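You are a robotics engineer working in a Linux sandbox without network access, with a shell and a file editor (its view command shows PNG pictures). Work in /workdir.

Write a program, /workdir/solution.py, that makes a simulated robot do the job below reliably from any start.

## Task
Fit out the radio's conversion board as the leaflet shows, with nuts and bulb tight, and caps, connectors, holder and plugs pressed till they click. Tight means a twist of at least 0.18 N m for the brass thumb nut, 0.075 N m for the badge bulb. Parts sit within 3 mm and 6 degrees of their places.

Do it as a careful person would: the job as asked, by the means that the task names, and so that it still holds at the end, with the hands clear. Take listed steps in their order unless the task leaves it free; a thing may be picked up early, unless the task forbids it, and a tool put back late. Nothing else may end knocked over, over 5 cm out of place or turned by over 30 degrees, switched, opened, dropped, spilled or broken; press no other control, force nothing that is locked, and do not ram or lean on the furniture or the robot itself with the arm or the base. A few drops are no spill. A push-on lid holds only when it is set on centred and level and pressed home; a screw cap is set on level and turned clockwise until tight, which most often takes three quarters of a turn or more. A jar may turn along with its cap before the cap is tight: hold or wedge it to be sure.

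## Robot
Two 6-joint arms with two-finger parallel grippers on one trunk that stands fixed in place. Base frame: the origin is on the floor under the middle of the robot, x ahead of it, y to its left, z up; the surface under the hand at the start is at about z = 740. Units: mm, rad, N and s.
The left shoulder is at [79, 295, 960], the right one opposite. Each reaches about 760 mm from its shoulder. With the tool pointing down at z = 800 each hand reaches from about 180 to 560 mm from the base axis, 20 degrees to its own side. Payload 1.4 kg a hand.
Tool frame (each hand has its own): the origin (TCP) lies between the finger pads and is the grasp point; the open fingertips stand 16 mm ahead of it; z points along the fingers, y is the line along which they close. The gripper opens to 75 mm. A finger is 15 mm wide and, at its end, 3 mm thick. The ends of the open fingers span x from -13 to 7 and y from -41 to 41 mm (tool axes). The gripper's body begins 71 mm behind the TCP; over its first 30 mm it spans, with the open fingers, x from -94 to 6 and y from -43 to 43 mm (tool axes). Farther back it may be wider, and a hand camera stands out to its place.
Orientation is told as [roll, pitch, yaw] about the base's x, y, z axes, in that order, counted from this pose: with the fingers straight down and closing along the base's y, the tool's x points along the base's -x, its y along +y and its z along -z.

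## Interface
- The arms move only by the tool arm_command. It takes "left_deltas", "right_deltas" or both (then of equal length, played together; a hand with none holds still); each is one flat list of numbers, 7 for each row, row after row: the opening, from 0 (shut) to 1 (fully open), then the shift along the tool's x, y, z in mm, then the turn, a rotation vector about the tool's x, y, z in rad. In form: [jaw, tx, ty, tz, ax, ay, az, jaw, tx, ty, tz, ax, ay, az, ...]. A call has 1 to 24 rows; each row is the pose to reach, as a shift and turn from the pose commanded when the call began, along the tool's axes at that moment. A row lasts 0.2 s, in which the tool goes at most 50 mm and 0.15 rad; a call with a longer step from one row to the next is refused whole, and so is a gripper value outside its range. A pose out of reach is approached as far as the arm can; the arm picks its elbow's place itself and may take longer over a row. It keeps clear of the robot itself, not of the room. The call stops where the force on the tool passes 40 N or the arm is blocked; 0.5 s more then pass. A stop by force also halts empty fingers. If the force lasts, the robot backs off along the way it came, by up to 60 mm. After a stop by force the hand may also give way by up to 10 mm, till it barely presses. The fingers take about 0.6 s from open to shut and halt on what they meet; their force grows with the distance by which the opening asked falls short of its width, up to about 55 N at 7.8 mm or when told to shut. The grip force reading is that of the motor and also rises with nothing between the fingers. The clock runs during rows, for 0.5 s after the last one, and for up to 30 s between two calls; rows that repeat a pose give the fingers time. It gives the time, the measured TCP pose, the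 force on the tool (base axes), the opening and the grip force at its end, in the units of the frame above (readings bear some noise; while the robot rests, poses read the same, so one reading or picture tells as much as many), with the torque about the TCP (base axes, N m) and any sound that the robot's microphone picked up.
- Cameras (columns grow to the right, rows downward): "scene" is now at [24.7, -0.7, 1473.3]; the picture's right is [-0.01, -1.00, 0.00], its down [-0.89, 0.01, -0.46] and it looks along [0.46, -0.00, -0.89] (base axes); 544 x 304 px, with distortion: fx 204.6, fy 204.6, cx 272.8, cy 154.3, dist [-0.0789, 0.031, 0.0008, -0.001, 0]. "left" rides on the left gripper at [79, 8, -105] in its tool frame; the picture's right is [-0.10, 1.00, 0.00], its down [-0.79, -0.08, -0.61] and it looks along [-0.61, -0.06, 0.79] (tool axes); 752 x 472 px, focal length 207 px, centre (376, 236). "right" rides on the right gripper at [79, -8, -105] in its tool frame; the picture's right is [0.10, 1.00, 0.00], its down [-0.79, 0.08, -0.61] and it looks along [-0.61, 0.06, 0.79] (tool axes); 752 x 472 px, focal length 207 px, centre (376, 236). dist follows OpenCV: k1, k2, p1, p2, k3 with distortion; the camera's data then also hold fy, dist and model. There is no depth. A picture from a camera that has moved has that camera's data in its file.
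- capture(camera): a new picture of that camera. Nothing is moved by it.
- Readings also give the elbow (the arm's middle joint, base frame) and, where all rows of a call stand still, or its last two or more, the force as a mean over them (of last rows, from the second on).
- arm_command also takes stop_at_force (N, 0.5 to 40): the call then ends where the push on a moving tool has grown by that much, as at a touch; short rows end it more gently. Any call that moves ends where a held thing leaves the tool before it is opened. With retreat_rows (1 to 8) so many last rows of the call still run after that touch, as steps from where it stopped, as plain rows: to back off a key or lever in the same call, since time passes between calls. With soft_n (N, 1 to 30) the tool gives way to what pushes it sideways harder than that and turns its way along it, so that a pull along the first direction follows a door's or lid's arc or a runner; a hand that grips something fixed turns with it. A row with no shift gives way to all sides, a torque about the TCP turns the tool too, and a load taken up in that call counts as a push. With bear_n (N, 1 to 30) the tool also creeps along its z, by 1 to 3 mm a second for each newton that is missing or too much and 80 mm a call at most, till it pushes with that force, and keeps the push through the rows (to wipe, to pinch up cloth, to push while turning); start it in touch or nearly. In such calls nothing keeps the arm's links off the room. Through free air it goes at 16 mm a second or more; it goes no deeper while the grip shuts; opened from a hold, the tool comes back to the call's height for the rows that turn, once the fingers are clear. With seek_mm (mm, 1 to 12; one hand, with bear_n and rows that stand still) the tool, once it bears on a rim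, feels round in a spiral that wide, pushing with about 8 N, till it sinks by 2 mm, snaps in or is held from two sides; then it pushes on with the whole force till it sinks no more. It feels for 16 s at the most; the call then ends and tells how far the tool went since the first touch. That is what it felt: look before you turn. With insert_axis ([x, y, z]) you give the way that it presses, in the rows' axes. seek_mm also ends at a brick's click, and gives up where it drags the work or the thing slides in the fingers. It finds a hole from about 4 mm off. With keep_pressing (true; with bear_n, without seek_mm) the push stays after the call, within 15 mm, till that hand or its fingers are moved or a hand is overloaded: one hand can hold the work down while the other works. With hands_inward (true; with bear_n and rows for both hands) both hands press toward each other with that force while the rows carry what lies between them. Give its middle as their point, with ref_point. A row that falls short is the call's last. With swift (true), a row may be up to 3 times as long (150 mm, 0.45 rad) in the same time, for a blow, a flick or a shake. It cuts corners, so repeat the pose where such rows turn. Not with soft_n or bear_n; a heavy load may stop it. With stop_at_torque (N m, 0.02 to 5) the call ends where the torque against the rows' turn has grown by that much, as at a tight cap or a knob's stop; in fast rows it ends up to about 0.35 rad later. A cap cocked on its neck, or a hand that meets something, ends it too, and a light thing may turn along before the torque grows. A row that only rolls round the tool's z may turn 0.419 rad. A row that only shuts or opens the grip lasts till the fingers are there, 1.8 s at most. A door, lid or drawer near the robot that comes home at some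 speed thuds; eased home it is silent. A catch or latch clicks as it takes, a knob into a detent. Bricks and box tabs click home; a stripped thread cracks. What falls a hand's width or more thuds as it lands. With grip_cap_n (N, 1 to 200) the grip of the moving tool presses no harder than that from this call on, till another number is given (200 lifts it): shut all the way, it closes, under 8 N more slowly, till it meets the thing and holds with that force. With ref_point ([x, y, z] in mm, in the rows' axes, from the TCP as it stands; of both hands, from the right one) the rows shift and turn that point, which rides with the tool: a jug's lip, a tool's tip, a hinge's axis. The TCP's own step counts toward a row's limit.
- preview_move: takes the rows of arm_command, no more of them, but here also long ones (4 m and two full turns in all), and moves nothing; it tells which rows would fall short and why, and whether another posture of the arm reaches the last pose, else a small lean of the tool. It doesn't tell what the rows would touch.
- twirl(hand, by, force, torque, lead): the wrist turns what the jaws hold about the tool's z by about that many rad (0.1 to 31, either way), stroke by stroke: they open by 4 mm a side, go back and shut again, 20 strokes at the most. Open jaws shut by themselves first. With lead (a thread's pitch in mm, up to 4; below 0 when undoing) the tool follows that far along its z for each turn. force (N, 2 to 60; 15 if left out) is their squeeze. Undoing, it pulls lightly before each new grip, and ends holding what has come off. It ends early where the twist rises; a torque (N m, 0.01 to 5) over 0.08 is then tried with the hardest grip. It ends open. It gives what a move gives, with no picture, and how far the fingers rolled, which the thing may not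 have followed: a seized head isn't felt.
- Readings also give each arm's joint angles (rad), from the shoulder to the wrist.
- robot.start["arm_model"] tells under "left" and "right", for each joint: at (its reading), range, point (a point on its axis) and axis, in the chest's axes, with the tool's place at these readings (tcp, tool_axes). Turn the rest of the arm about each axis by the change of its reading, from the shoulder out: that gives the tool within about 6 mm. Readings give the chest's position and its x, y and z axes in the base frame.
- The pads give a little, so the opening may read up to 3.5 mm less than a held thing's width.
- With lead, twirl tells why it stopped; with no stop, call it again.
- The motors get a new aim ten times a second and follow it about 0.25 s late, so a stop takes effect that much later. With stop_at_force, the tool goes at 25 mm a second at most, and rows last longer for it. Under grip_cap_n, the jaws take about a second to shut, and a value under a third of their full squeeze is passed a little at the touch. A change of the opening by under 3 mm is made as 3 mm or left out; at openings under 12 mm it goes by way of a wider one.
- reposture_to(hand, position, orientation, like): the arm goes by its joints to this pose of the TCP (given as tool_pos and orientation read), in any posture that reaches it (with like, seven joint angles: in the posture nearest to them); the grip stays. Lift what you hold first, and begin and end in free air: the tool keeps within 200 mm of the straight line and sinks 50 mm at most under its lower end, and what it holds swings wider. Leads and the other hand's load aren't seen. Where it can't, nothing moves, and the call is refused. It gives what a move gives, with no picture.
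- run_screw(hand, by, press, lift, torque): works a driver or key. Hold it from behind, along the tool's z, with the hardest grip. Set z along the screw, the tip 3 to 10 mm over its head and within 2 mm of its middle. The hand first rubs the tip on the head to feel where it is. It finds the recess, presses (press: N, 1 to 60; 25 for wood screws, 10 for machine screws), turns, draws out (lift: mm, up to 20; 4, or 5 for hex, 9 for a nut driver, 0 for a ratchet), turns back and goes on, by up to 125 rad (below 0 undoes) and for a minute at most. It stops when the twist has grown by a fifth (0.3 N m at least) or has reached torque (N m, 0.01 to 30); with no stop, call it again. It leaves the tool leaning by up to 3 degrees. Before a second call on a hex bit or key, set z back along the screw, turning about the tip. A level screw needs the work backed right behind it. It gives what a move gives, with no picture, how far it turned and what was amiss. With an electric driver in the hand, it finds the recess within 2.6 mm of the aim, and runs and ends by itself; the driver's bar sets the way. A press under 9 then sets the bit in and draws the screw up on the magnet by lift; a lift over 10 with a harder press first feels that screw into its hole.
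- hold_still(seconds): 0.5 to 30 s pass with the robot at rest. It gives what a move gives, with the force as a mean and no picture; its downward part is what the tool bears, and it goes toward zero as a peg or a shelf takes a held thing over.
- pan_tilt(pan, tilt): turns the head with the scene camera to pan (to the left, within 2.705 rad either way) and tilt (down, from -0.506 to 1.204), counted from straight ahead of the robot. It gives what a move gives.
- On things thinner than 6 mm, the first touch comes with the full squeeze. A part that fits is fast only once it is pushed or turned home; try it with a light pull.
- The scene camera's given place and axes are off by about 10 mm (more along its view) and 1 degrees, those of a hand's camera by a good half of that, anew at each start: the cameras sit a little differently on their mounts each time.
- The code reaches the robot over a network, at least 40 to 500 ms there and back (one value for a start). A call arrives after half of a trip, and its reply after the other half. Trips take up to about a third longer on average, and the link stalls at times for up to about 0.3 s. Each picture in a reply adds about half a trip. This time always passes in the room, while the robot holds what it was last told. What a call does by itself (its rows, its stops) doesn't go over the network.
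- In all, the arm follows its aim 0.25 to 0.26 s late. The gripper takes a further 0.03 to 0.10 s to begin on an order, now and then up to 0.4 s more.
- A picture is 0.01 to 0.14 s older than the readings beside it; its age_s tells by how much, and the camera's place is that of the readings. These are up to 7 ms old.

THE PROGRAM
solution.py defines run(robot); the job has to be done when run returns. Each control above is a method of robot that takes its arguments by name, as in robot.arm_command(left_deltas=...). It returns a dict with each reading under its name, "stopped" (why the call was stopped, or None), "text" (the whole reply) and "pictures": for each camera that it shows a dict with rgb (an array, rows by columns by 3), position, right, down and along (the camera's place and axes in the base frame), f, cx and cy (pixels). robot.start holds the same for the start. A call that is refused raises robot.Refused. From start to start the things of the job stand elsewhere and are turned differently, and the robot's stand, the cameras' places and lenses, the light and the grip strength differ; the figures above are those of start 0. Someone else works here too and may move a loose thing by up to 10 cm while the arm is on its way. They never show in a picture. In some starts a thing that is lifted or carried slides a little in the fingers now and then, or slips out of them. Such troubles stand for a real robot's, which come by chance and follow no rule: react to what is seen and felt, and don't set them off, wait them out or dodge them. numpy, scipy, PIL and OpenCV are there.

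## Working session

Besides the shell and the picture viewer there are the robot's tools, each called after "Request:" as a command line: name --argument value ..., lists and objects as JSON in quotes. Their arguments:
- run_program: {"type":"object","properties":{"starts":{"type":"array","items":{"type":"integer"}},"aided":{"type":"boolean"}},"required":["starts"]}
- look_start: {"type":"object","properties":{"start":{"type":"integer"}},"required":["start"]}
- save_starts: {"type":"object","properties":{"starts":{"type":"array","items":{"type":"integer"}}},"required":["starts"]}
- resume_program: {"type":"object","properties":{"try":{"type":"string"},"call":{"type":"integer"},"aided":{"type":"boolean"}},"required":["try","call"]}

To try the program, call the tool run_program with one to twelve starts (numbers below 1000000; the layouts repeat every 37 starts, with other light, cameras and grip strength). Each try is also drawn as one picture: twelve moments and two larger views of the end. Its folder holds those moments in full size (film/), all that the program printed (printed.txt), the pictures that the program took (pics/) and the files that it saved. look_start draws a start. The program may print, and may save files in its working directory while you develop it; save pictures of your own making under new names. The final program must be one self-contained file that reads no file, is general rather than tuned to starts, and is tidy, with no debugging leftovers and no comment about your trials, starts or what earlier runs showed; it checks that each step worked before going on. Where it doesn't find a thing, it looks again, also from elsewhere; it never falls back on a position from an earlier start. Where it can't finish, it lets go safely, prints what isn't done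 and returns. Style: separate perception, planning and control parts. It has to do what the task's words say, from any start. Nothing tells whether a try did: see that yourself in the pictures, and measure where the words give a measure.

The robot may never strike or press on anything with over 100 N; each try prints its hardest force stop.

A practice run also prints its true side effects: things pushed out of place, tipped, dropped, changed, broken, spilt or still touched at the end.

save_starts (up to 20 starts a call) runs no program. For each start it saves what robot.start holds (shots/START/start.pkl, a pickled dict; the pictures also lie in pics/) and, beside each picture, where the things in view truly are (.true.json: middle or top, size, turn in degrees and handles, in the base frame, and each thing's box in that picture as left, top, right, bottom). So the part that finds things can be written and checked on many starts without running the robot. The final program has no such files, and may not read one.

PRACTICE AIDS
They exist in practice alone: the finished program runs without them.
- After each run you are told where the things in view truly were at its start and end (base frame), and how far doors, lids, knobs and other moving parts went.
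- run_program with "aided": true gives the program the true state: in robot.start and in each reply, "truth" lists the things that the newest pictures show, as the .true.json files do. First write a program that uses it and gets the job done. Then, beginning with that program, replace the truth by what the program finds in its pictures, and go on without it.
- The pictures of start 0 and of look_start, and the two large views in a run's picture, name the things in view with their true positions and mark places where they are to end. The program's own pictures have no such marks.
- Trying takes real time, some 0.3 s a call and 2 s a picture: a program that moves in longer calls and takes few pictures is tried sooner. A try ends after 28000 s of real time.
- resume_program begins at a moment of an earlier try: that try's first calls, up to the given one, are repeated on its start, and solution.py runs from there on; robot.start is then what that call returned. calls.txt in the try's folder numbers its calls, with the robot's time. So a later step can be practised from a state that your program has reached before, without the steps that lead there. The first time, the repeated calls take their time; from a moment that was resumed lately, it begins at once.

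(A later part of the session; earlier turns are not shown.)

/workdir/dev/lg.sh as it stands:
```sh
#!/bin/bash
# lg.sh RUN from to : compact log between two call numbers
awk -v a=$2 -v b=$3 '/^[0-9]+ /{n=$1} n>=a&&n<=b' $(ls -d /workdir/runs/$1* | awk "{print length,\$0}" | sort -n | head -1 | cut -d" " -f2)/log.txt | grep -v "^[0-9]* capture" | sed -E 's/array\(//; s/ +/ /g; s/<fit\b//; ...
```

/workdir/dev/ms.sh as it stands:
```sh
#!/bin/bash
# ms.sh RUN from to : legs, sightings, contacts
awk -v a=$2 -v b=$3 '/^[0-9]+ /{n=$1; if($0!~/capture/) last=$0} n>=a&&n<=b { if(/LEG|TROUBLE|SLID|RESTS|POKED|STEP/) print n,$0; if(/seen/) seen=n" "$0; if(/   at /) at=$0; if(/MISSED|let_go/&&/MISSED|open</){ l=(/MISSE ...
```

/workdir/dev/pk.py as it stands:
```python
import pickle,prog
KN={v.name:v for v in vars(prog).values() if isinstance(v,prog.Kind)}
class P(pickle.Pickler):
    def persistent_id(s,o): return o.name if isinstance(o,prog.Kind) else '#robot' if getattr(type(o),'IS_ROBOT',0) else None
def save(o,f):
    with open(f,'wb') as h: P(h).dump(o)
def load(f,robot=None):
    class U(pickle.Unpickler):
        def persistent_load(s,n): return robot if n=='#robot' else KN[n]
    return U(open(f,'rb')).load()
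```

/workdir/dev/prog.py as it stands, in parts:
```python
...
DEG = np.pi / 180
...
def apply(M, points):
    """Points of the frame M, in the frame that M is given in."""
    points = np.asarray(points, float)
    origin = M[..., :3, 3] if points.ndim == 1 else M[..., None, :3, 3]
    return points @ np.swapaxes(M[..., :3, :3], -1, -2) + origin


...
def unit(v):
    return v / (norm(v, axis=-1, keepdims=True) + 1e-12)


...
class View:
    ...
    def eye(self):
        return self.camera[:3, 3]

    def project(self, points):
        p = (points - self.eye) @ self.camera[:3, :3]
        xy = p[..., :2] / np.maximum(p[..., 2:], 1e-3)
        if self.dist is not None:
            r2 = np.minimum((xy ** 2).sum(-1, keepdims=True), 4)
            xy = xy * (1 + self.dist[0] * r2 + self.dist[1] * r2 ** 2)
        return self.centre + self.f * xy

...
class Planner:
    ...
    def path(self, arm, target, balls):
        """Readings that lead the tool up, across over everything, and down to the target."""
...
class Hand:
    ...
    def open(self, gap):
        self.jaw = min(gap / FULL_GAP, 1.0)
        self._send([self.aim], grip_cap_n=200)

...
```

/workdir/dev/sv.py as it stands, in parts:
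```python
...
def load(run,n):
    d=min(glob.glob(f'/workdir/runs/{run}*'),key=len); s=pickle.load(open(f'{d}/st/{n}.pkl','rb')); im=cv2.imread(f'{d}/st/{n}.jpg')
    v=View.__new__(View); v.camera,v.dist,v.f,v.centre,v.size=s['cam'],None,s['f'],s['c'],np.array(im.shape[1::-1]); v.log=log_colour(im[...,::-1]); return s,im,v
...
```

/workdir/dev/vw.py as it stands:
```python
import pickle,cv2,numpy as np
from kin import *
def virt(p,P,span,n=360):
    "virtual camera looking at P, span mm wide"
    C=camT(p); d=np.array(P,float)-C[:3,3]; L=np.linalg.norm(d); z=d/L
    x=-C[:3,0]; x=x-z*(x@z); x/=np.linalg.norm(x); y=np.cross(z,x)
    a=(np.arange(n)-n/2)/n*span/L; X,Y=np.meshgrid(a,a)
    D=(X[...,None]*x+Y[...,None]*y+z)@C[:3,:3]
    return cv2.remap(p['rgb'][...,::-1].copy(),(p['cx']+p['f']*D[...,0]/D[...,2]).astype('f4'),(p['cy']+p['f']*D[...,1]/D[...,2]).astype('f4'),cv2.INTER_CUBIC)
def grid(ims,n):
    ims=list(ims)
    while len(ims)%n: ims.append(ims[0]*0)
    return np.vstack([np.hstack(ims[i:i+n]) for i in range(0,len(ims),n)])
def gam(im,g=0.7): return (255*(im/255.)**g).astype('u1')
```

View /workdir/runs/032_start0/film.png

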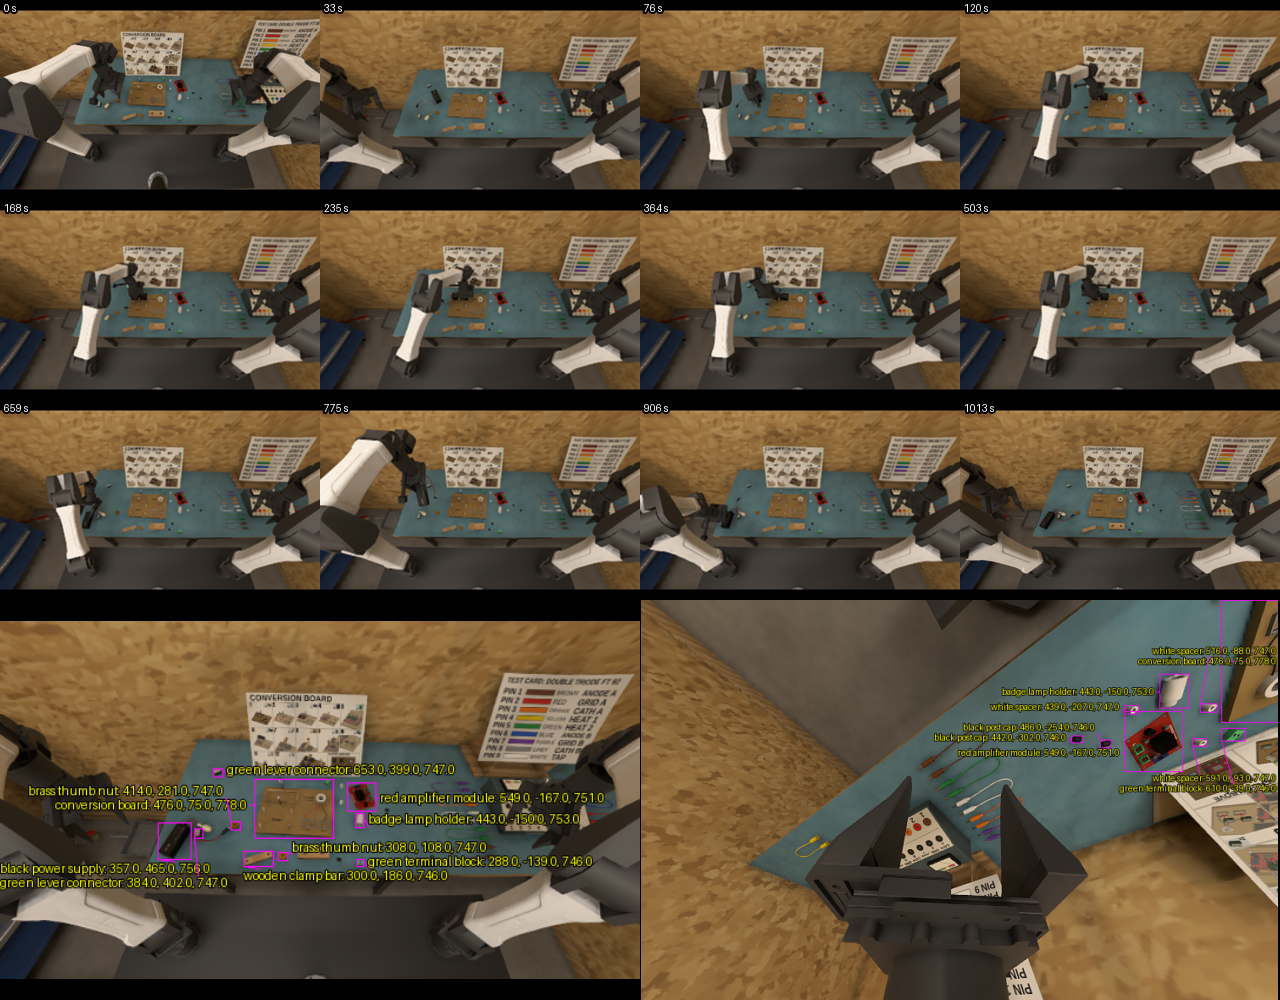

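```bash
cd /workdir/dev && python3 -c "
import cv2,numpy as np
r='/workdir/runs/032_start0/st/'
import os
ns=sorted(int(f[:-4]) for f in os.listdir(r) if f.endswith('jpg')); print(ns[12:60])
ims=[cv2.resize(cv2.imread(r+f'{n}.jpg')[40:400,120:640],None,fx=1.45,fy=1.45,interpolation=cv2.INTER_CUBIC) for n in (45,47,[n for n in ns if n>120][0],[n for n in ns if n>285][0])]
cv2.imwrite('/workdir/v/a.png',np.vstack([np.hstack(ims[:2]),np.hstack(ims[2:])]))"
```

```text
[33, 36, 40, 45, 47, 49, 54, 58, 62, 69, 76, 84, 92, 104, 109, 113, 116, 120, 125, 127, 129, 136, 141, 147, 150, 154, 162, 165, 168, 173, 182, 187, 192, 195, 198, 202, 204, 206, 214, 222, 227, 235, 243, 251, 259, 271, 276, 280]
```

View /workdir/v/a.png

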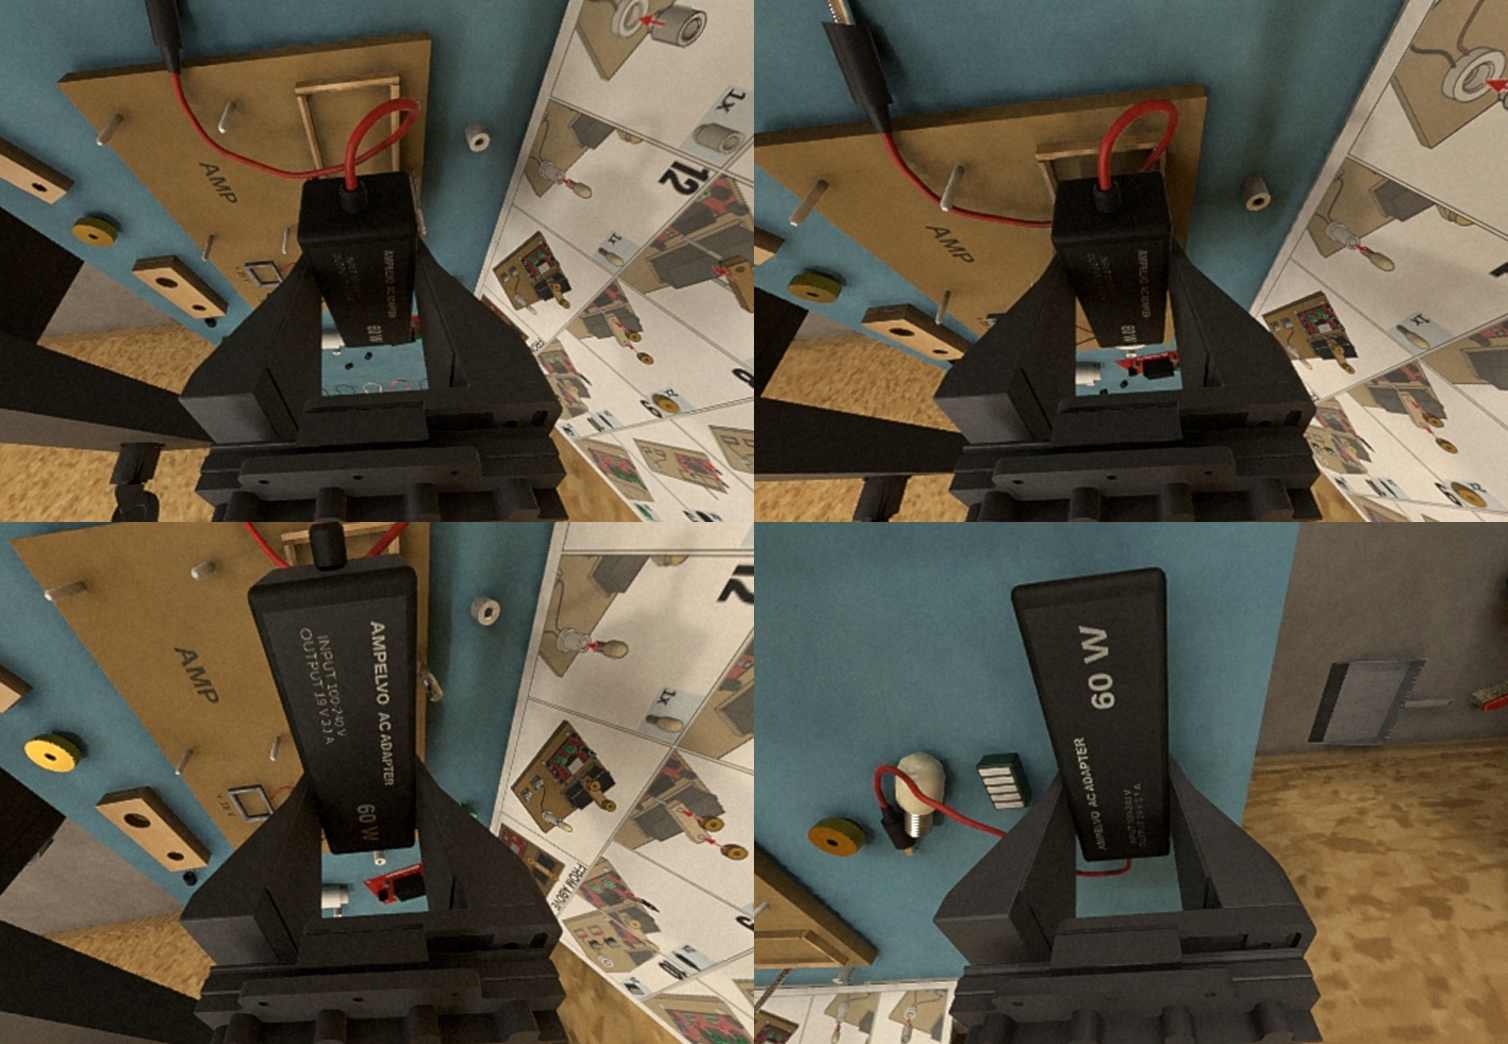

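```bash
cd /workdir/dev && python3 -c "
import cv2,numpy as np
r='/workdir/runs/032_start0/st/'
ims=[cv2.resize(cv2.imread(r+f'{n}.jpg'),None,fx=0.68,fy=0.68,interpolation=cv2.INTER_AREA) for n in (33,40,45,104,109,113,120,125,187,198,202,276)]
cv2.imwrite('/workdir/v/a.png',np.vstack([np.hstack(ims[i:i+3]) for i in (0,3,6,9)]))"
```

```text
(no output)
```

View /workdir/v/a.png

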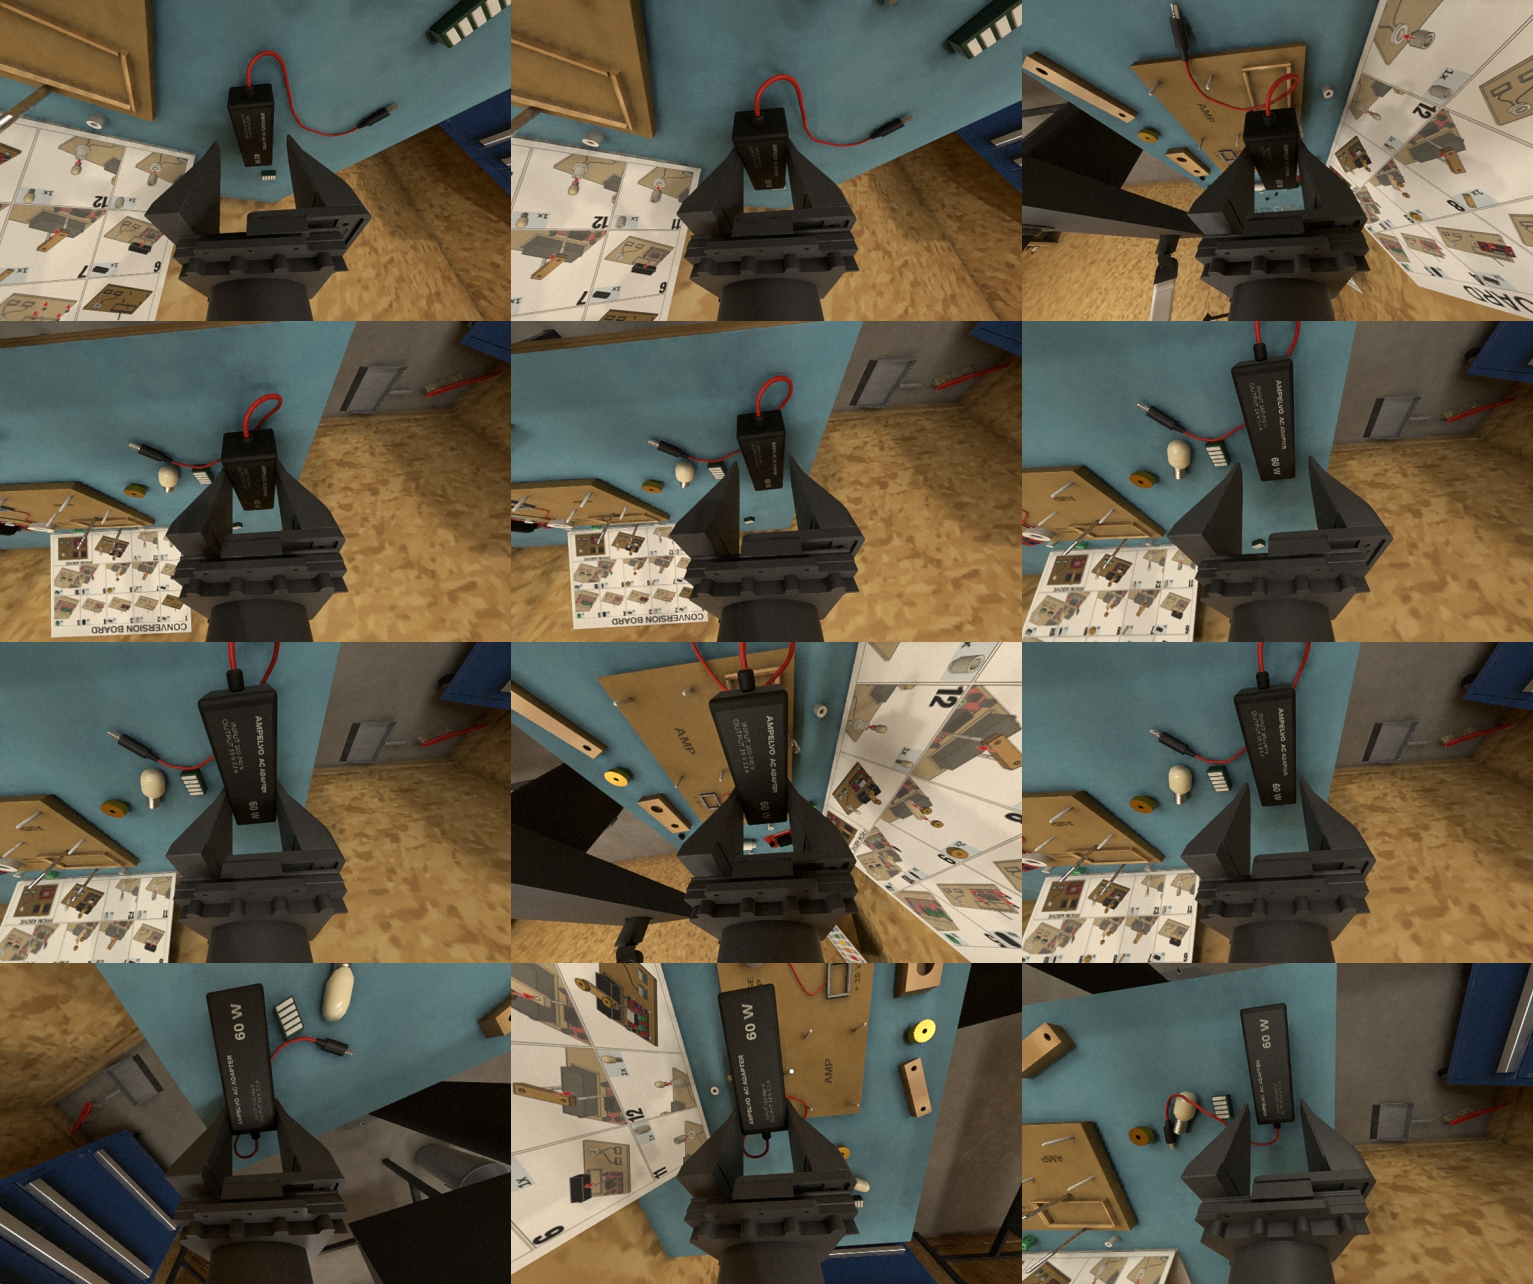

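```bash
cd /workdir/dev && cat > t1.py <<'E'
import pickle,numpy as np
from prog import *
np.set_printoptions(precision=0,suppress=True)
def L(n): return pickle.load(open(f'/workdir/runs/032_start0/st/{n}.pkl','rb'))
def tri(obs,rel):
    A=np.zeros((3,3));b=np.zeros(3)
    for n,uv in obs:
        s=L(n); C=s['cam']; P=[M for k,M,h in s['things'] if k=='power supply'][0]
        if rel: C=inv(P)@C
        d=unit(C[:3,:3]@np.r_[(np.array(uv)-s['c'])/s['f'],1]); Q=np.eye(3)-np.outer(d,d); A+=Q; b+=Q@C[:3,3]
    p=np.linalg.solve(A,b); return p, (p if rel else apply(inv(P),p))
print(tri([(45,(241,92)),(47,(210,130))],0))
print(tri([(109,(257,200)),(113,(225,157))],0))
print(tri([(104,(250,204)),(120,(225,169))],1))
print(tri([(45,(241,92)),(104,(250,204))],1))
E
python3 t1.py; cat q4.py | head -30
```

```text
(array([443., 203., 742.]), array([-65., -97., -31.]))
(array([350., 376., 755.]), array([-16., -95.,  14.]))
(array([  -9., -103.,  -20.]), array([  -9., -103.,  -20.]))
(array([-134.,    8.,   99.]), array([-134.,    8.,   99.]))
"""plan views (top-down) of a picture: q4.py RUN:n ..."""
from sv import *
def top(run,n,z=745,x=(230,830),y=(-160,620),c=2.0):
    s,im,v=load(run,n); X,Y=np.meshgrid(np.arange(x[1],x[0],-c),np.arange(y[1],y[0],-c),indexing='ij'); P=np.dstack([X,Y,0*X+z]); uv=v.project(P).astype('f4')
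    a=gam(cv2.remap(im,uv[...,0]-.5,uv[...,1]-.5,cv2.INTER_LINEAR),.8); cv2.putText(a,f'{run[-7:]}:{n}',(4,16),0,.5,(255,255,255),1); return a
if __name__=='__main__': cv2.imwrite('/workdir/v/a.png',grid([top(*a.split(':')) for a in sys.argv[1:]],4))
```

```bash
cd /workdir/dev && python3 -c "
import cv2,numpy as np,re,os
ims=[]
for s in (1,2,3,4,5,7,8,9,14,15,17):
    r=f'/workdir/runs/032_start{s}/'
    t=open(r+'log.txt').read()
    t=t[t.index('STEP fit 11'):t.index('STEP fit 12')]
    n=re.findall(r'^(\d+) capture.*come_over',t,re.M)[-1]
    im=cv2.resize(cv2.imread(r+f'st/{n}.jpg'),None,fx=0.68,fy=0.68,interpolation=cv2.INTER_AREA); cv2.putText(im,f'{s}:{n}',(5,20),0,0.7,(0,255,255),2); ims.append(im)
ims.append(0*im)
cv2.imwrite('/workdir/v/a.png',np.vstack([np.hstack(ims[i:i+3]) for i in (0,3,6,9)]))"
```

```text
(no output)
```

View /workdir/v/a.png

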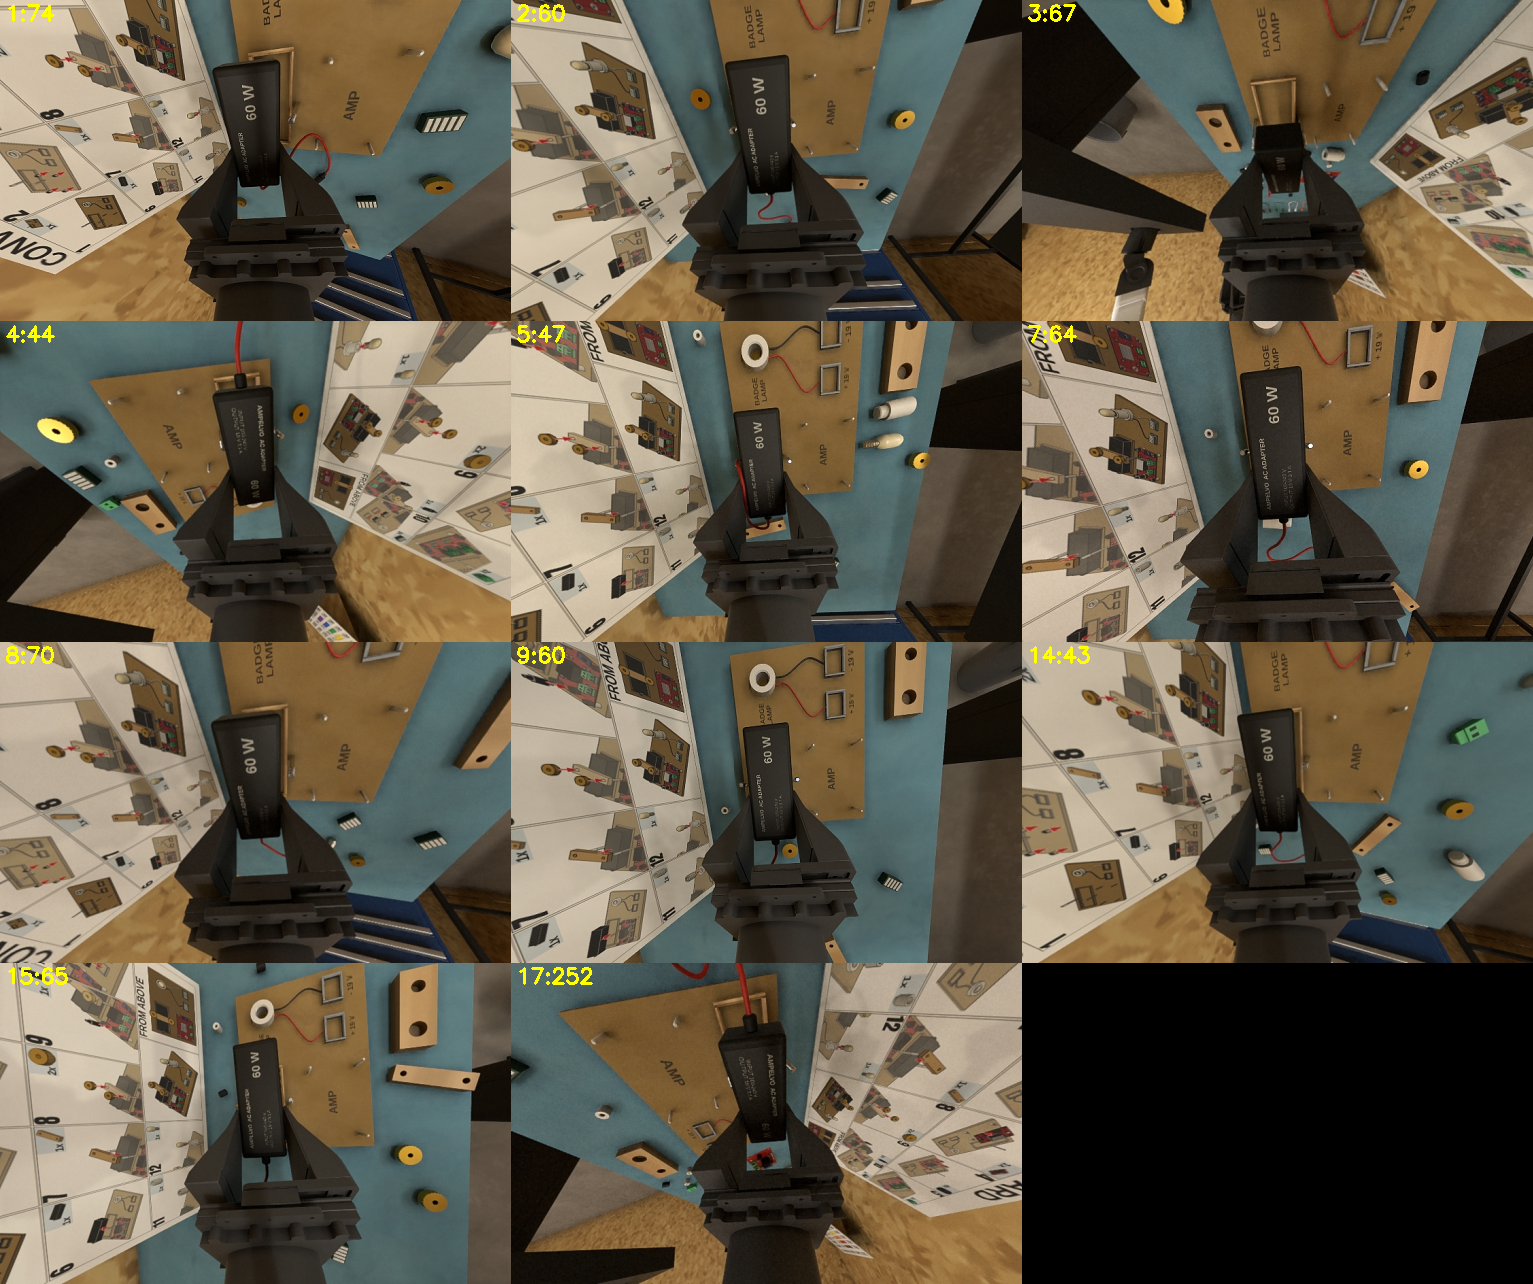

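```bash
cd /workdir/dev && cat sv.py | head -30; cat > c1.py <<'E'
"""initial cord shapes in the PSU frame"""
from sv import *
import glob,os,re
ims=[]
for s in range(20):
    best=None
    for d in sorted(glob.glob(f'/workdir/runs/0[23]*_start{s}'))[::-1]:
        if not os.path.exists(d+'/st'): continue
        ns=[n for n in range(4,34) if os.path.exists(f'{d}/st/{n}.pkl') and os.path.exists(f'{d}/st/{n}.jpg')]
        if len(ns)<8: continue
        S=pickle.load(open(f'{d}/st/{ns[-1]}.pkl','rb')); P=[M for k,M,h in S['things'] if k=='power supply' and not h]
        if not P: continue
        P=P[0]; root=apply(P,(-110,0,0))
        n=min(ns,key=lambda n:norm((pickle.load(open(f'{d}/st/{n}.pkl','rb'))['cam'][:3,3]-root)*(1,1,0.3)))
        best=d.split('/')[-1],n,P; break
    if not best: continue
    st,im,v=load(best[0],best[1]); X,Y=np.meshgrid(np.arange(-270,110,1.25),np.arange(190,-190,-1.25)); uv=v.project(apply(best[2],np.dstack([X,Y,0*X+5]))).astype('f4')
    a=gam(cv2.remap(im,uv[...,0]-.5,uv[...,1]-.5,cv2.INTER_LINEAR),.8); cv2.putText(a,f'{s} yaw {np.arctan2(P[1,0],P[0,0])/DEG:.0f}',(4,16),0,.6,(0,255,255),2); ims.append(a)
cv2.imwrite('/workdir/v/a.png',grid(ims,5))
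E
python3 c1.py
```

```text
"""sv.py RUN n n n ... [span] : crops round the TCP, plain and with the believed edges"""
import sys,pickle,glob
from prog import *
from vw import grid,gam
import pk
def load(run,n):
    d=min(glob.glob(f'/workdir/runs/{run}*'),key=len); s=pickle.load(open(f'{d}/st/{n}.pkl','rb')); im=cv2.imread(f'{d}/st/{n}.jpg')
    v=View.__new__(View); v.camera,v.dist,v.f,v.centre,v.size=s['cam'],None,s['f'],s['c'],np.array(im.shape[1::-1]); v.log=log_colour(im[...,::-1]); return s,im,v
def panel(run,n,span=44,size=330,at=None,dots=True):
    s,im,v=load(run,n); bodies=[(pk.KN[k].solids,M) for k,M,h in s['things']]; g=gripper_bodies(s['tool'],s['gap'])
    c=v.project(apply(s['tool'],(0,0,12)) if at is None else at); z=size/(2*span)
    A=np.array([[-z,0,size/2+z*(c[0]-.5)],[0,-z,size/2+z*(c[1]-.5)]]); a=gam(cv2.warpAffine(im,A,(size,size),flags=cv2.INTER_CUBIC),.7); b=a.copy(); al=bodies+g
    for i in range(len(al)):
        e=Edges.__new__(Edges); e.view=v; P,_=e._visible_points([al[i]]+al[:i]+al[i+1:])
        if len(P):
            for p in (v.project(P)-.5)@A[:,:2].T+A[:,2]: cv2.circle(b,tuple(np.round(p*16).astype(int).tolist()),18,(0,255,255) if i>=len(bodies) else (0,0,255) if s['things'][i][2] else (0,255,0),-1,cv2.LINE_AA,4)
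    cv2.putText(a,str(n),(4,16),0,.55,(255,255,255),1); return np.vstack([a,b]) if dots else a
if __name__=='__main__':
    a=sys.argv[2:]; span=[float(x[1:]) for x in a if x[0]=='s'] or [44]; ns=[x for x in a if x.isdigit()]
    cv2.imwrite('/workdir/v/a.png',grid([panel(sys.argv[1],n,span[0],dots='p' not in a) for n in ns],4))
```

View /workdir/v/a.png

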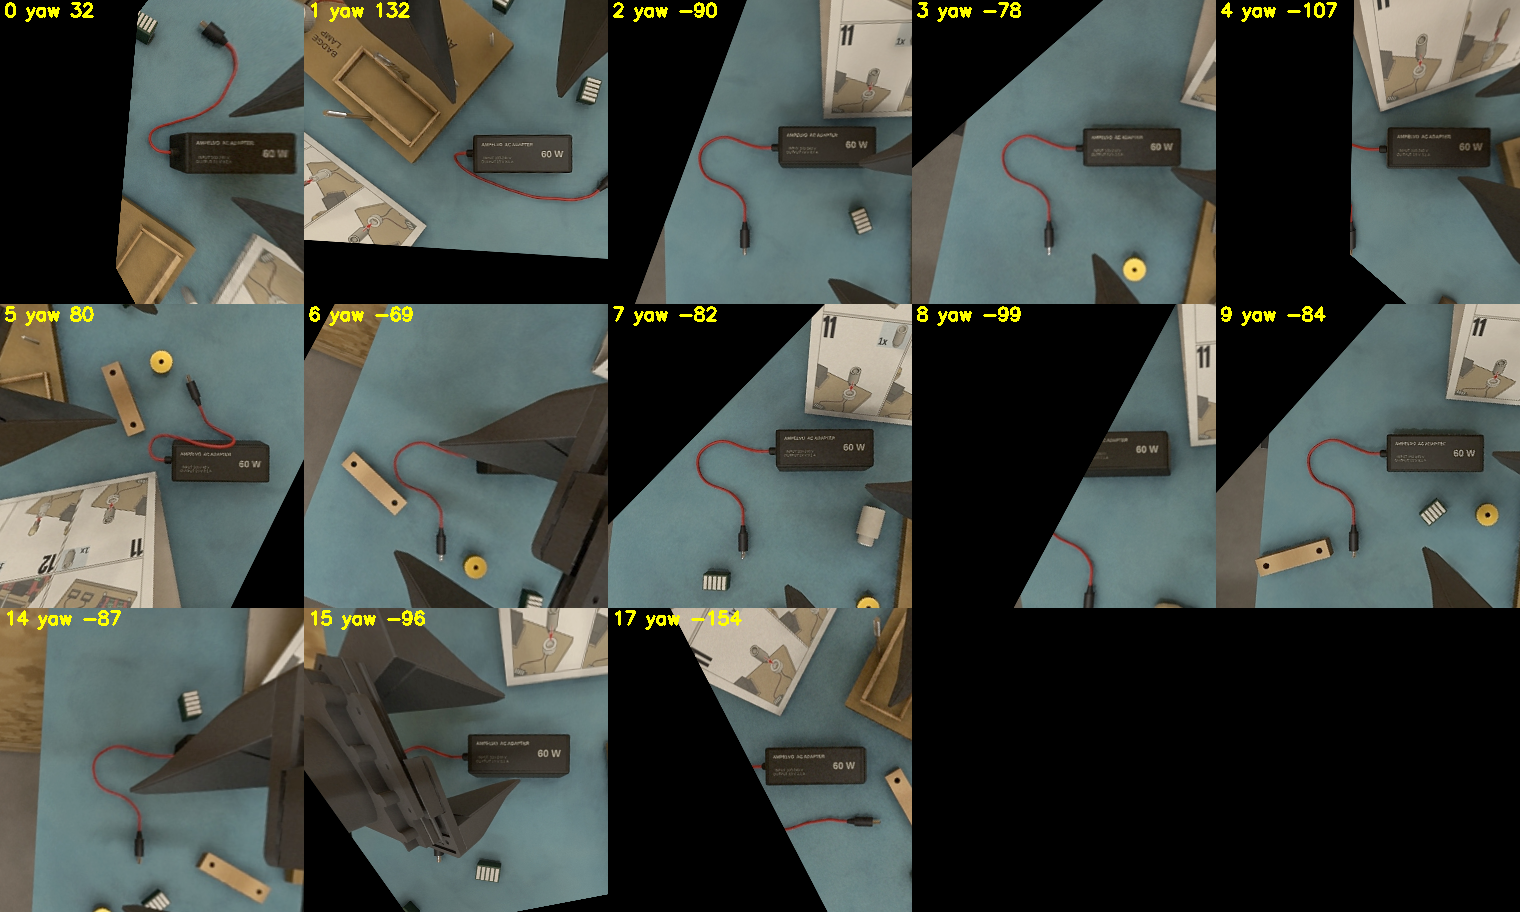

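```bash
cd /workdir/dev && cat > m1.py <<'E'
"""m1.py RUN:n ... : whole pictures, three to a row"""
import cv2,numpy as np,sys,glob,os
ims=[]
for a in sys.argv[1:]:
    r,ns=a.split(':'); d=min(glob.glob(f'/workdir/runs/{r}*'),key=len)
    for n in ns.split(','):
        n=int(n)
        while not os.path.exists(f'{d}/st/{n}.jpg'): n+=1
        im=cv2.imread(f'{d}/st/{n}.jpg')[:400,90:690]; im=cv2.resize((255*(im/255)**.8).astype('u1'),None,fx=0.83,fy=0.83,interpolation=cv2.INTER_AREA); cv2.putText(im,f'{r[-7:]}:{n}',(5,20),0,0.6,(0,255,255),2); ims.append(im)
while len(ims)%3: ims.append(0*im)
cv2.imwrite('/workdir/v/a.png',np.vstack([np.hstack(ims[i:i+3]) for i in range(0,len(ims),3)]))
E
./ms.sh 032_start17 30 290 150 | grep -v "^MISS\|^IN\|SLID"; ./ms.sh 032_start5 30 100 190;  python3 m1.py 032_start5:33,40,50,72,78,92 032_start17:40,55,70,75,89,120
```

```text
36 STEP fit 11 power supply
36 LEG power supply [678. 353. 756.] left yaw 27 tilt 40 skew [-0. -0.] -> yaw -0 tilt 40 [430. 530. 740.] width 43
54 LEG power supply [434. 529. 756.] left yaw -0 tilt -0 skew [0. 0.] -> yaw 89 tilt -0 final lean 0.34 width 43
90 TROUBLE the board is not where it was
103 LEG power supply [435. 530. 756.] left yaw -1 tilt 10 skew [-0. 0.] -> yaw 89 tilt 10 final lean 0.34 width 43
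178 TROUBLE the power supply does not go in
191 LEG power supply [434. 530. 756.] left yaw -1 tilt 10 skew [-0. 0.] -> yaw 88 tilt 10 final lean 0.34 width 43
208 TROUBLE the board is not where it was
221 LEG power supply [436. 530. 756.] left yaw -2 tilt -0 skew [0. 0.] -> yaw 135 tilt -0 [484. 511. 740.] width 43
241 LEG power supply [479. 514. 756.] left yaw -45 tilt 10 skew [0. 0.] -> yaw -92 tilt 10 final lean 0.34 width 43
261 RESTS [0.67 -0.76 -0.11 -1.49 0.3 0.19] TRUE-err [-0.1 0.7 0. ] tilt 0 (2) dyaw -0
261 STEP fit 12 clamp bar
261 LEG clamp bar [553. 345. 746.] left yaw -34 tilt 35 skew [0. -0.] -> yaw -2 tilt 35 final lean -0.00 width 22
282 RESTS [0.54 -0.41 0.87 -0.35 0.05 -0.13] TRUE-err [1.1 -0.1 -0.9] tilt 0 (0) dyaw 0
30 STEP fit 11 power supply
30 LEG power supply [641. 286. 756.] left yaw -112 tilt -20 skew [-10. -12.] -> yaw 91 tilt -20 final lean 0.00 width 43
MISS 56 seen [0.9 -1.3 3.5 -0.7 -0.6 0.2] slid [-4.3 3.8 -2.1] TRUE-err [0.8 0.6 -2.5] tilt 3 (1) dyaw -0 | at [2.1 -3.1 2.7 -0.9 -0.7 0. ] F [-5.9 1.8 4.7] M [0.28 0.13 0.04] gap 43.4 52.7
61 SLID
MISS 61 seen [-0.7 -0.3 3.4 -0.5 -0.3 -0. ] slid [-6. 3.2 -2.6] TRUE-err [2.3 -0.3 -2.4] tilt 2 (1) dyaw 0 | at [1. -2.2 2.5 -0.6 -0.7 -0. ] F [-1.1 0.8 4.4] M [0.25 0.16 0.03] gap 43.1 50.9
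IN 69 seen [-0.1 -0.2 2.3 -0.5 -0.2 -0. ] slid [-6.7 4.1 -2.8] TRUE-err [2.7 0.6 -1.3] tilt 1 (1) dyaw 0 | at [0.2 -1.8 1.8 -0.6 -0.3 -0.1] F [-7.1 3.6 5. ] M [0.22 0.1 0.04] gap 43.1 50.4
72 RESTS [-0.73 -0.76 -0.71 0.19 -0.2 -0.83] TRUE-err [2.3 0.2 0.7] tilt 0 (0) dyaw 1
72 STEP fit 12 clamp bar
72 LEG clamp bar [548. 190. 746.] left yaw 12 tilt 25 skew [0. -0.] -> yaw 1 tilt 25 final lean -0.00 width 22
IN 92 seen [-1.2 0.9 2.8 0.1 0.1 0.3] slid [0.9 -1.2 0.3] TRUE-err [0.6 -0.4 0.2] tilt 1 (0) dyaw -0 | at [-0.4 0.8 3.2 0.1 0.1 0.3] F [2.1 -1.4 8.2] M [0.06 -0.14 0.02] gap 21.0 38.6
95 RESTS [-0.32 -0.95 2.67 2.22 0.37 -0.4 ] TRUE-err [0.8 0.7 1.3] tilt 7 (2) dyaw 0
```

View /workdir/v/a.png

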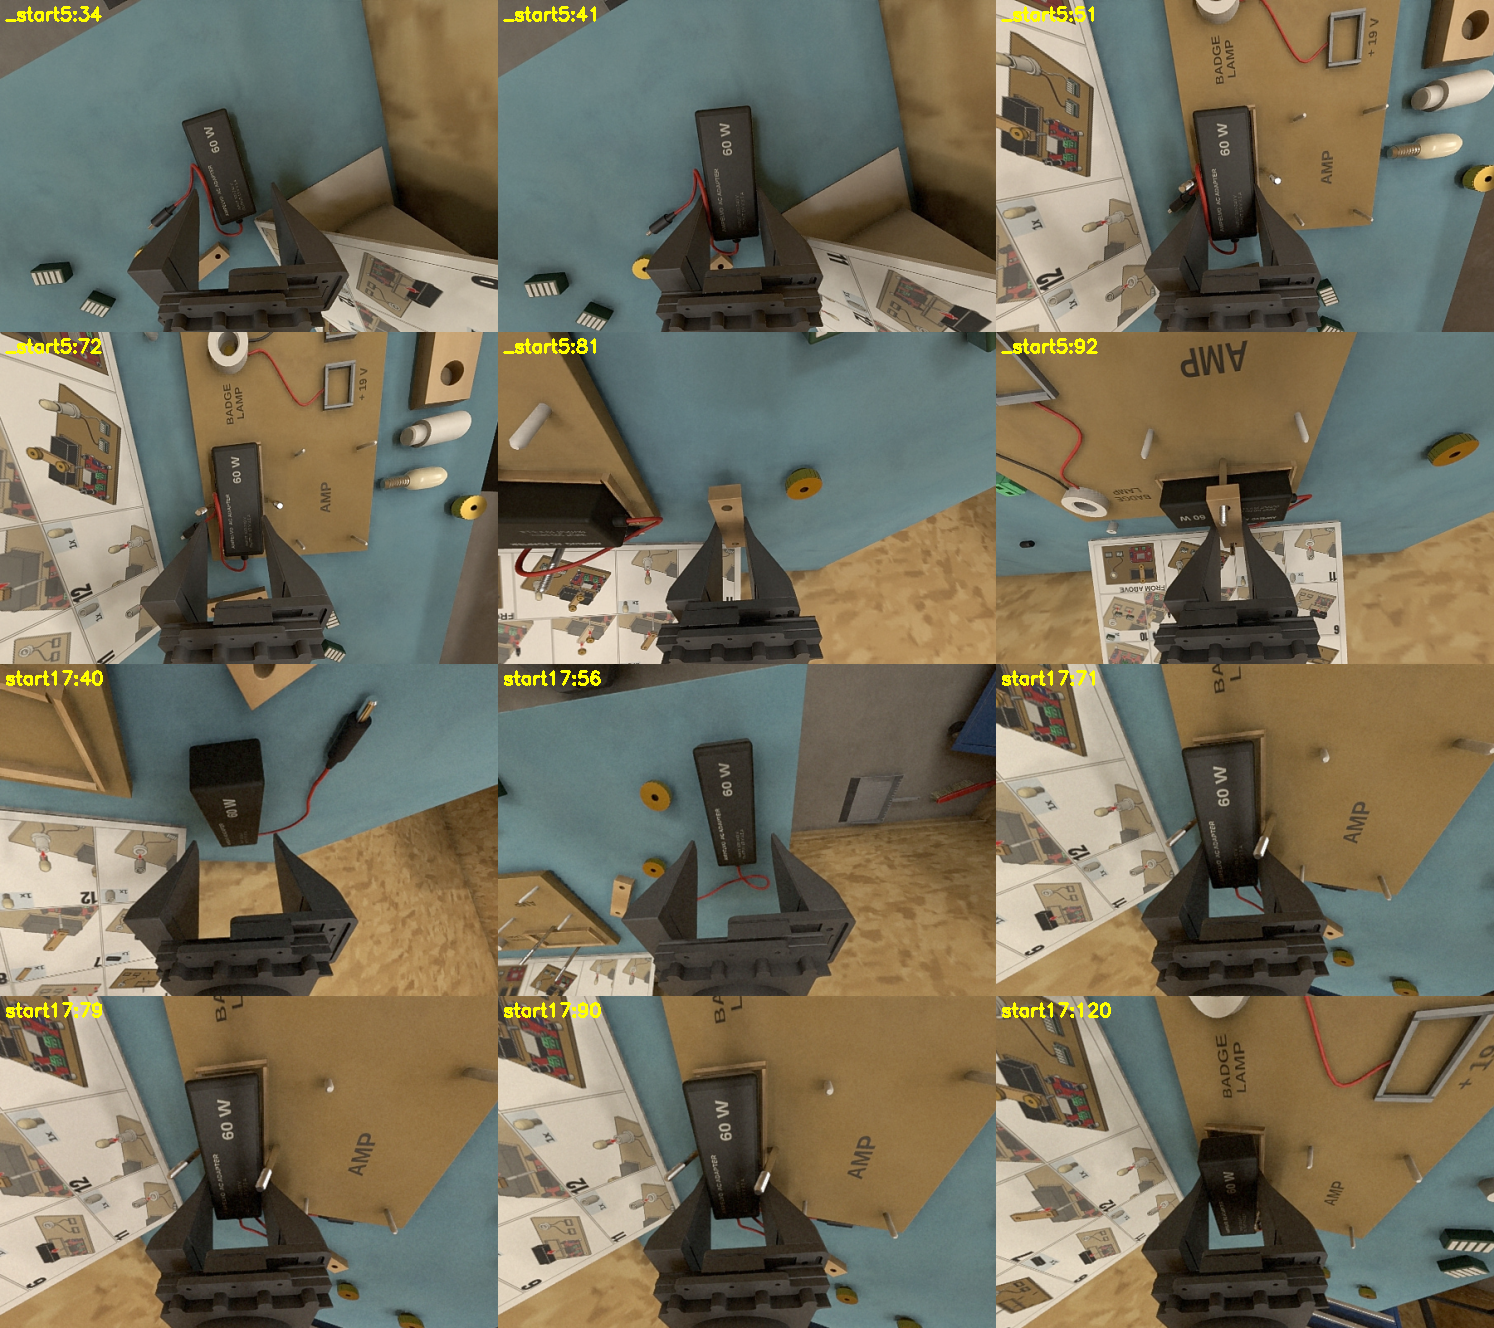

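```bash
cd /workdir/dev && for s in 2 3 7 9 15; do ./lg.sh 032_start$s 29 41 170 | grep -v "fit \(board\|power\)" | grep "LEG\|close\|rise\|settle\|TROUB"; done; ./lg.sh 032_start1 38 49 170
```

```text
 LEG power supply [648. 347. 756.] left yaw 102 tilt -10 skew [20. 12.] -> yaw 89 tilt -10 final lean 0.00 width 43
36 81s l settle<pick<fetch 3 [649.6 354.5 774.9] F [-6.4 -1.1 1.5]  gap 67.0 0.0
37 83s l close<pick<fetch 2 [653.3 356. 778.6] F [0. 1.26 4.06]  gap 45.4 58.8
38 85s l glide<rise<pick 4 [649.4 357.2 795.7] F [4.8 1.6 -4.3]  gap 44.5 51.8
 TROUBLE the power supply is not held right
39 86s l glide<rise<recover 3 [648.6 358.6 807.1] F [8.5 2.1 -3.2]  gap 44.5 52.0
 LEG power supply [636. 288. 756.] left yaw 90 tilt 20 skew [20. -12.] -> yaw -89 tilt 20 final lean 0.00 width 43
38 82s l settle<pick<fetch 4 [635.9 257.5 769.2] F [-0.2 -0.5 0.3]  gap 67.0 0.1
39 84s l close<pick<fetch 2 [637.2 255.8 771.8] F [2.4 -1.5 5.21]  gap 45.8 50.5
40 85s l glide<rise<pick 3 [633.7 254.2 789.8] F [8.8 -1.8 -3.7]  gap 44.5 43.9
 TROUBLE the power supply is not held right
41 86s l glide<rise<recover 3 [632.2 256.3 803.8] F [-1.5 0.2 -2.9]  gap 44.5 44.0
 LEG power supply [662. 301. 756.] left yaw 110 tilt -30 skew [20. 12.] -> yaw 92 tilt -30 final lean 0.00 width 43
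38 91s l settle<pick<fetch 4 [648.5 307.9 772. ] F [-2.7 -0.1 2. ]  gap 67.0 0.0
39 92s l close<pick<fetch 2 [649.1 306.4 773.9] F [-2.39 0.34 2.78]  gap 46.6 50.8
40 94s l glide<rise<pick 3 [645.4 308.5 789.6] F [-3.4 -0.4 -3. ]  gap 45.4 44.9
 TROUBLE the power supply is not held right
41 95s l glide<rise<recover 3 [643.7 308.9 798.9] F [0.9 0.2 -3.5]  gap 45.4 44.2
 LEG power supply [607. 284. 756.] left yaw 96 tilt -25 skew [10. 0.] -> yaw 90 tilt -25 final lean 0.00 width 43
38 91s l settle<pick<fetch 4 [621.4 303.8 776.6] F [-4.9 -1.2 1.1]  gap 67.0 0.0
39 93s l close<pick<fetch 2 [622.4 303.1 777.1] F [-5.71 -0.85 1.57]  gap 45.2 56.6
40 94s l glide<rise<pick 3 [621.3 304.1 794.6] F [0.8 -0.3 -4.7]  gap 45.2 56.3
 TROUBLE the power supply is not held right
41 96s l glide<rise<recover 3 [620.4 304.7 803.8] F [1.4 0.3 -4.8]  gap 45.2 56.3
 LEG power supply [649. 218. 756.] left yaw 96 tilt -35 skew [20. 12.] -> yaw 93 tilt -35 final lean 0.17 width 43
37 93s l settle<pick<fetch 4 [646.6 228.3 775.5] F [-1. -0.6 1.4]  gap 67.0 0.1
38 95s l settle<pick<fetch 4 [645.9 227.3 773.7] F [-4.9 -0.2 2.1]  gap 67.0 0.1
39 97s l close<pick<fetch 2 [649. 227.6 780.8] F [-2.43 3.35 5.33]  gap 44.4 52.4
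40 99s l glide<rise<pick 4 [647.8 225.9 801. ] F [-0.8 -0.3 0.3]  gap 0.0 33.5 stopped in row 4 (left hand): the held thing left the tool; the commanded pose is now the m
 TROUBLE move stopped: stopped in row 4 (left hand): the held thing left the tool; the commanded pose is now the measured one
38 85s l glide<rise<pick 3 [577.6 240.3 792.2] F [1. -0.9 -3.5]  gap 43.5 53.3
 fit power supply 252 0.57 15 [-0.9 0.8 -1.2 0.3 -0. 1.6]
 fit power supply 250 0.59 11 [1.2 -2. -2.2 -1. -0.9 1.1]
 fit power supply 250 0.59 10 [1.2 -2. -2.2 -1. -0.9 1.1]
 SLID
 HOIST
40 90s l travel<come_over 22 [377.9 269.6 1056.3] F [-3.3 1. -5.7]  gap 42.8 48.9
41 95s l travel<come_over 22 [380.7 236.2 1053.9] F [-1.2 0.5 -3.5]  gap 42.8 49.4
42 100s l travel<come_over 22 [526.3 217.9 998.5] F [-5.5 0. -4.7]  gap 42.8 48.6
43 102s l travel<come_over 7 [614.6 113.6 858.5] F [-8.6 2.7 -2.7]  gap 42.8 49.6
 fit board 527 0.54 5 [-0.2 -0.4 0.3 0.3 -0.3 -0.2]
 fit power supply 244 0.55 2 [0.3 0.5 -0.9 0.3 0.1 0.1]
 fit power supply 246 0.59 9 [0.8 -0.3 -1.7 -1.4 0. -0.9]
 fit power supply 246 0.61 4 [0.8 -0.3 -1.7 -1.5 -0. -0.9]
45 104s l glide<come_over 5 [617.9 112.1 807.7] F [-4. 2.3 -1.1]  gap 42.8 49.5
 at [-0.3 5.4 25.5 19.9 0.3 0. ]
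 fit board 517 0.44 1 [-0.3 -0.6 0.2 0. 0. -0.1]
 fit board 517 0.44 0 [-0.3 -0.6 0.2 0. 0. -0.1]
 fit board 502 0.14 184 [-347.1 403.2 1.1 -0.1 -0.1 29.7]
 fit board 517 0.44 1 [-0.3 -0.6 0.2 0. 0. -0.1]
 fit power supply 244 0.54 1 [0.2 0.3 -0.6 0.1 0.1 0. ]
 fit power supply 246 0.57 9 [0.8 -0.3 -1.5 -1.4 -0.1 -0.8]
 fit power supply 246 0.59 5 [0.8 -0.4 -1.5 -1.5 -0.1 -0.9]
 seen [-0.6 4.5 24.8 19.9 0.3 0. ] slid [2.8 3.4 -0.5] sd [0.2 0.6] TRUE-err [3.9 0.5 -1.9] tilt 22 (20) dyaw -1
47 107s l glide 4 [615.3 113.8 796.1] F [5.4 -1.8 -1.9]  gap 42.8 49.3
 at [-0.6 2.6 13.8 20.1 0.1 0.1]
 fit board 507 0.39 9 [-0.6 -1.8 1.1 -0.1 0. -0.2]
 fit board 507 0.39 5 [-0.6 -1.8 1.1 -0.1 0. -0.2]
 fit board 489 0.12 157 [-311. 391.6 0.3 0.1 -0. -2.2]
 fit board 507 0.39 9 [-0.6 -1.8 1.1 -0.1 0. -0.2]
 TROUBLE the board is not where it was
49 109s l glide<rise<recover 3 [615.7 114. 805.6] F [-1.1 0.5 -3.4]  gap 42.8 48.6
 at [-0.3 2.8 23.3 20.1 0.1 0.1]
 HOIST
```

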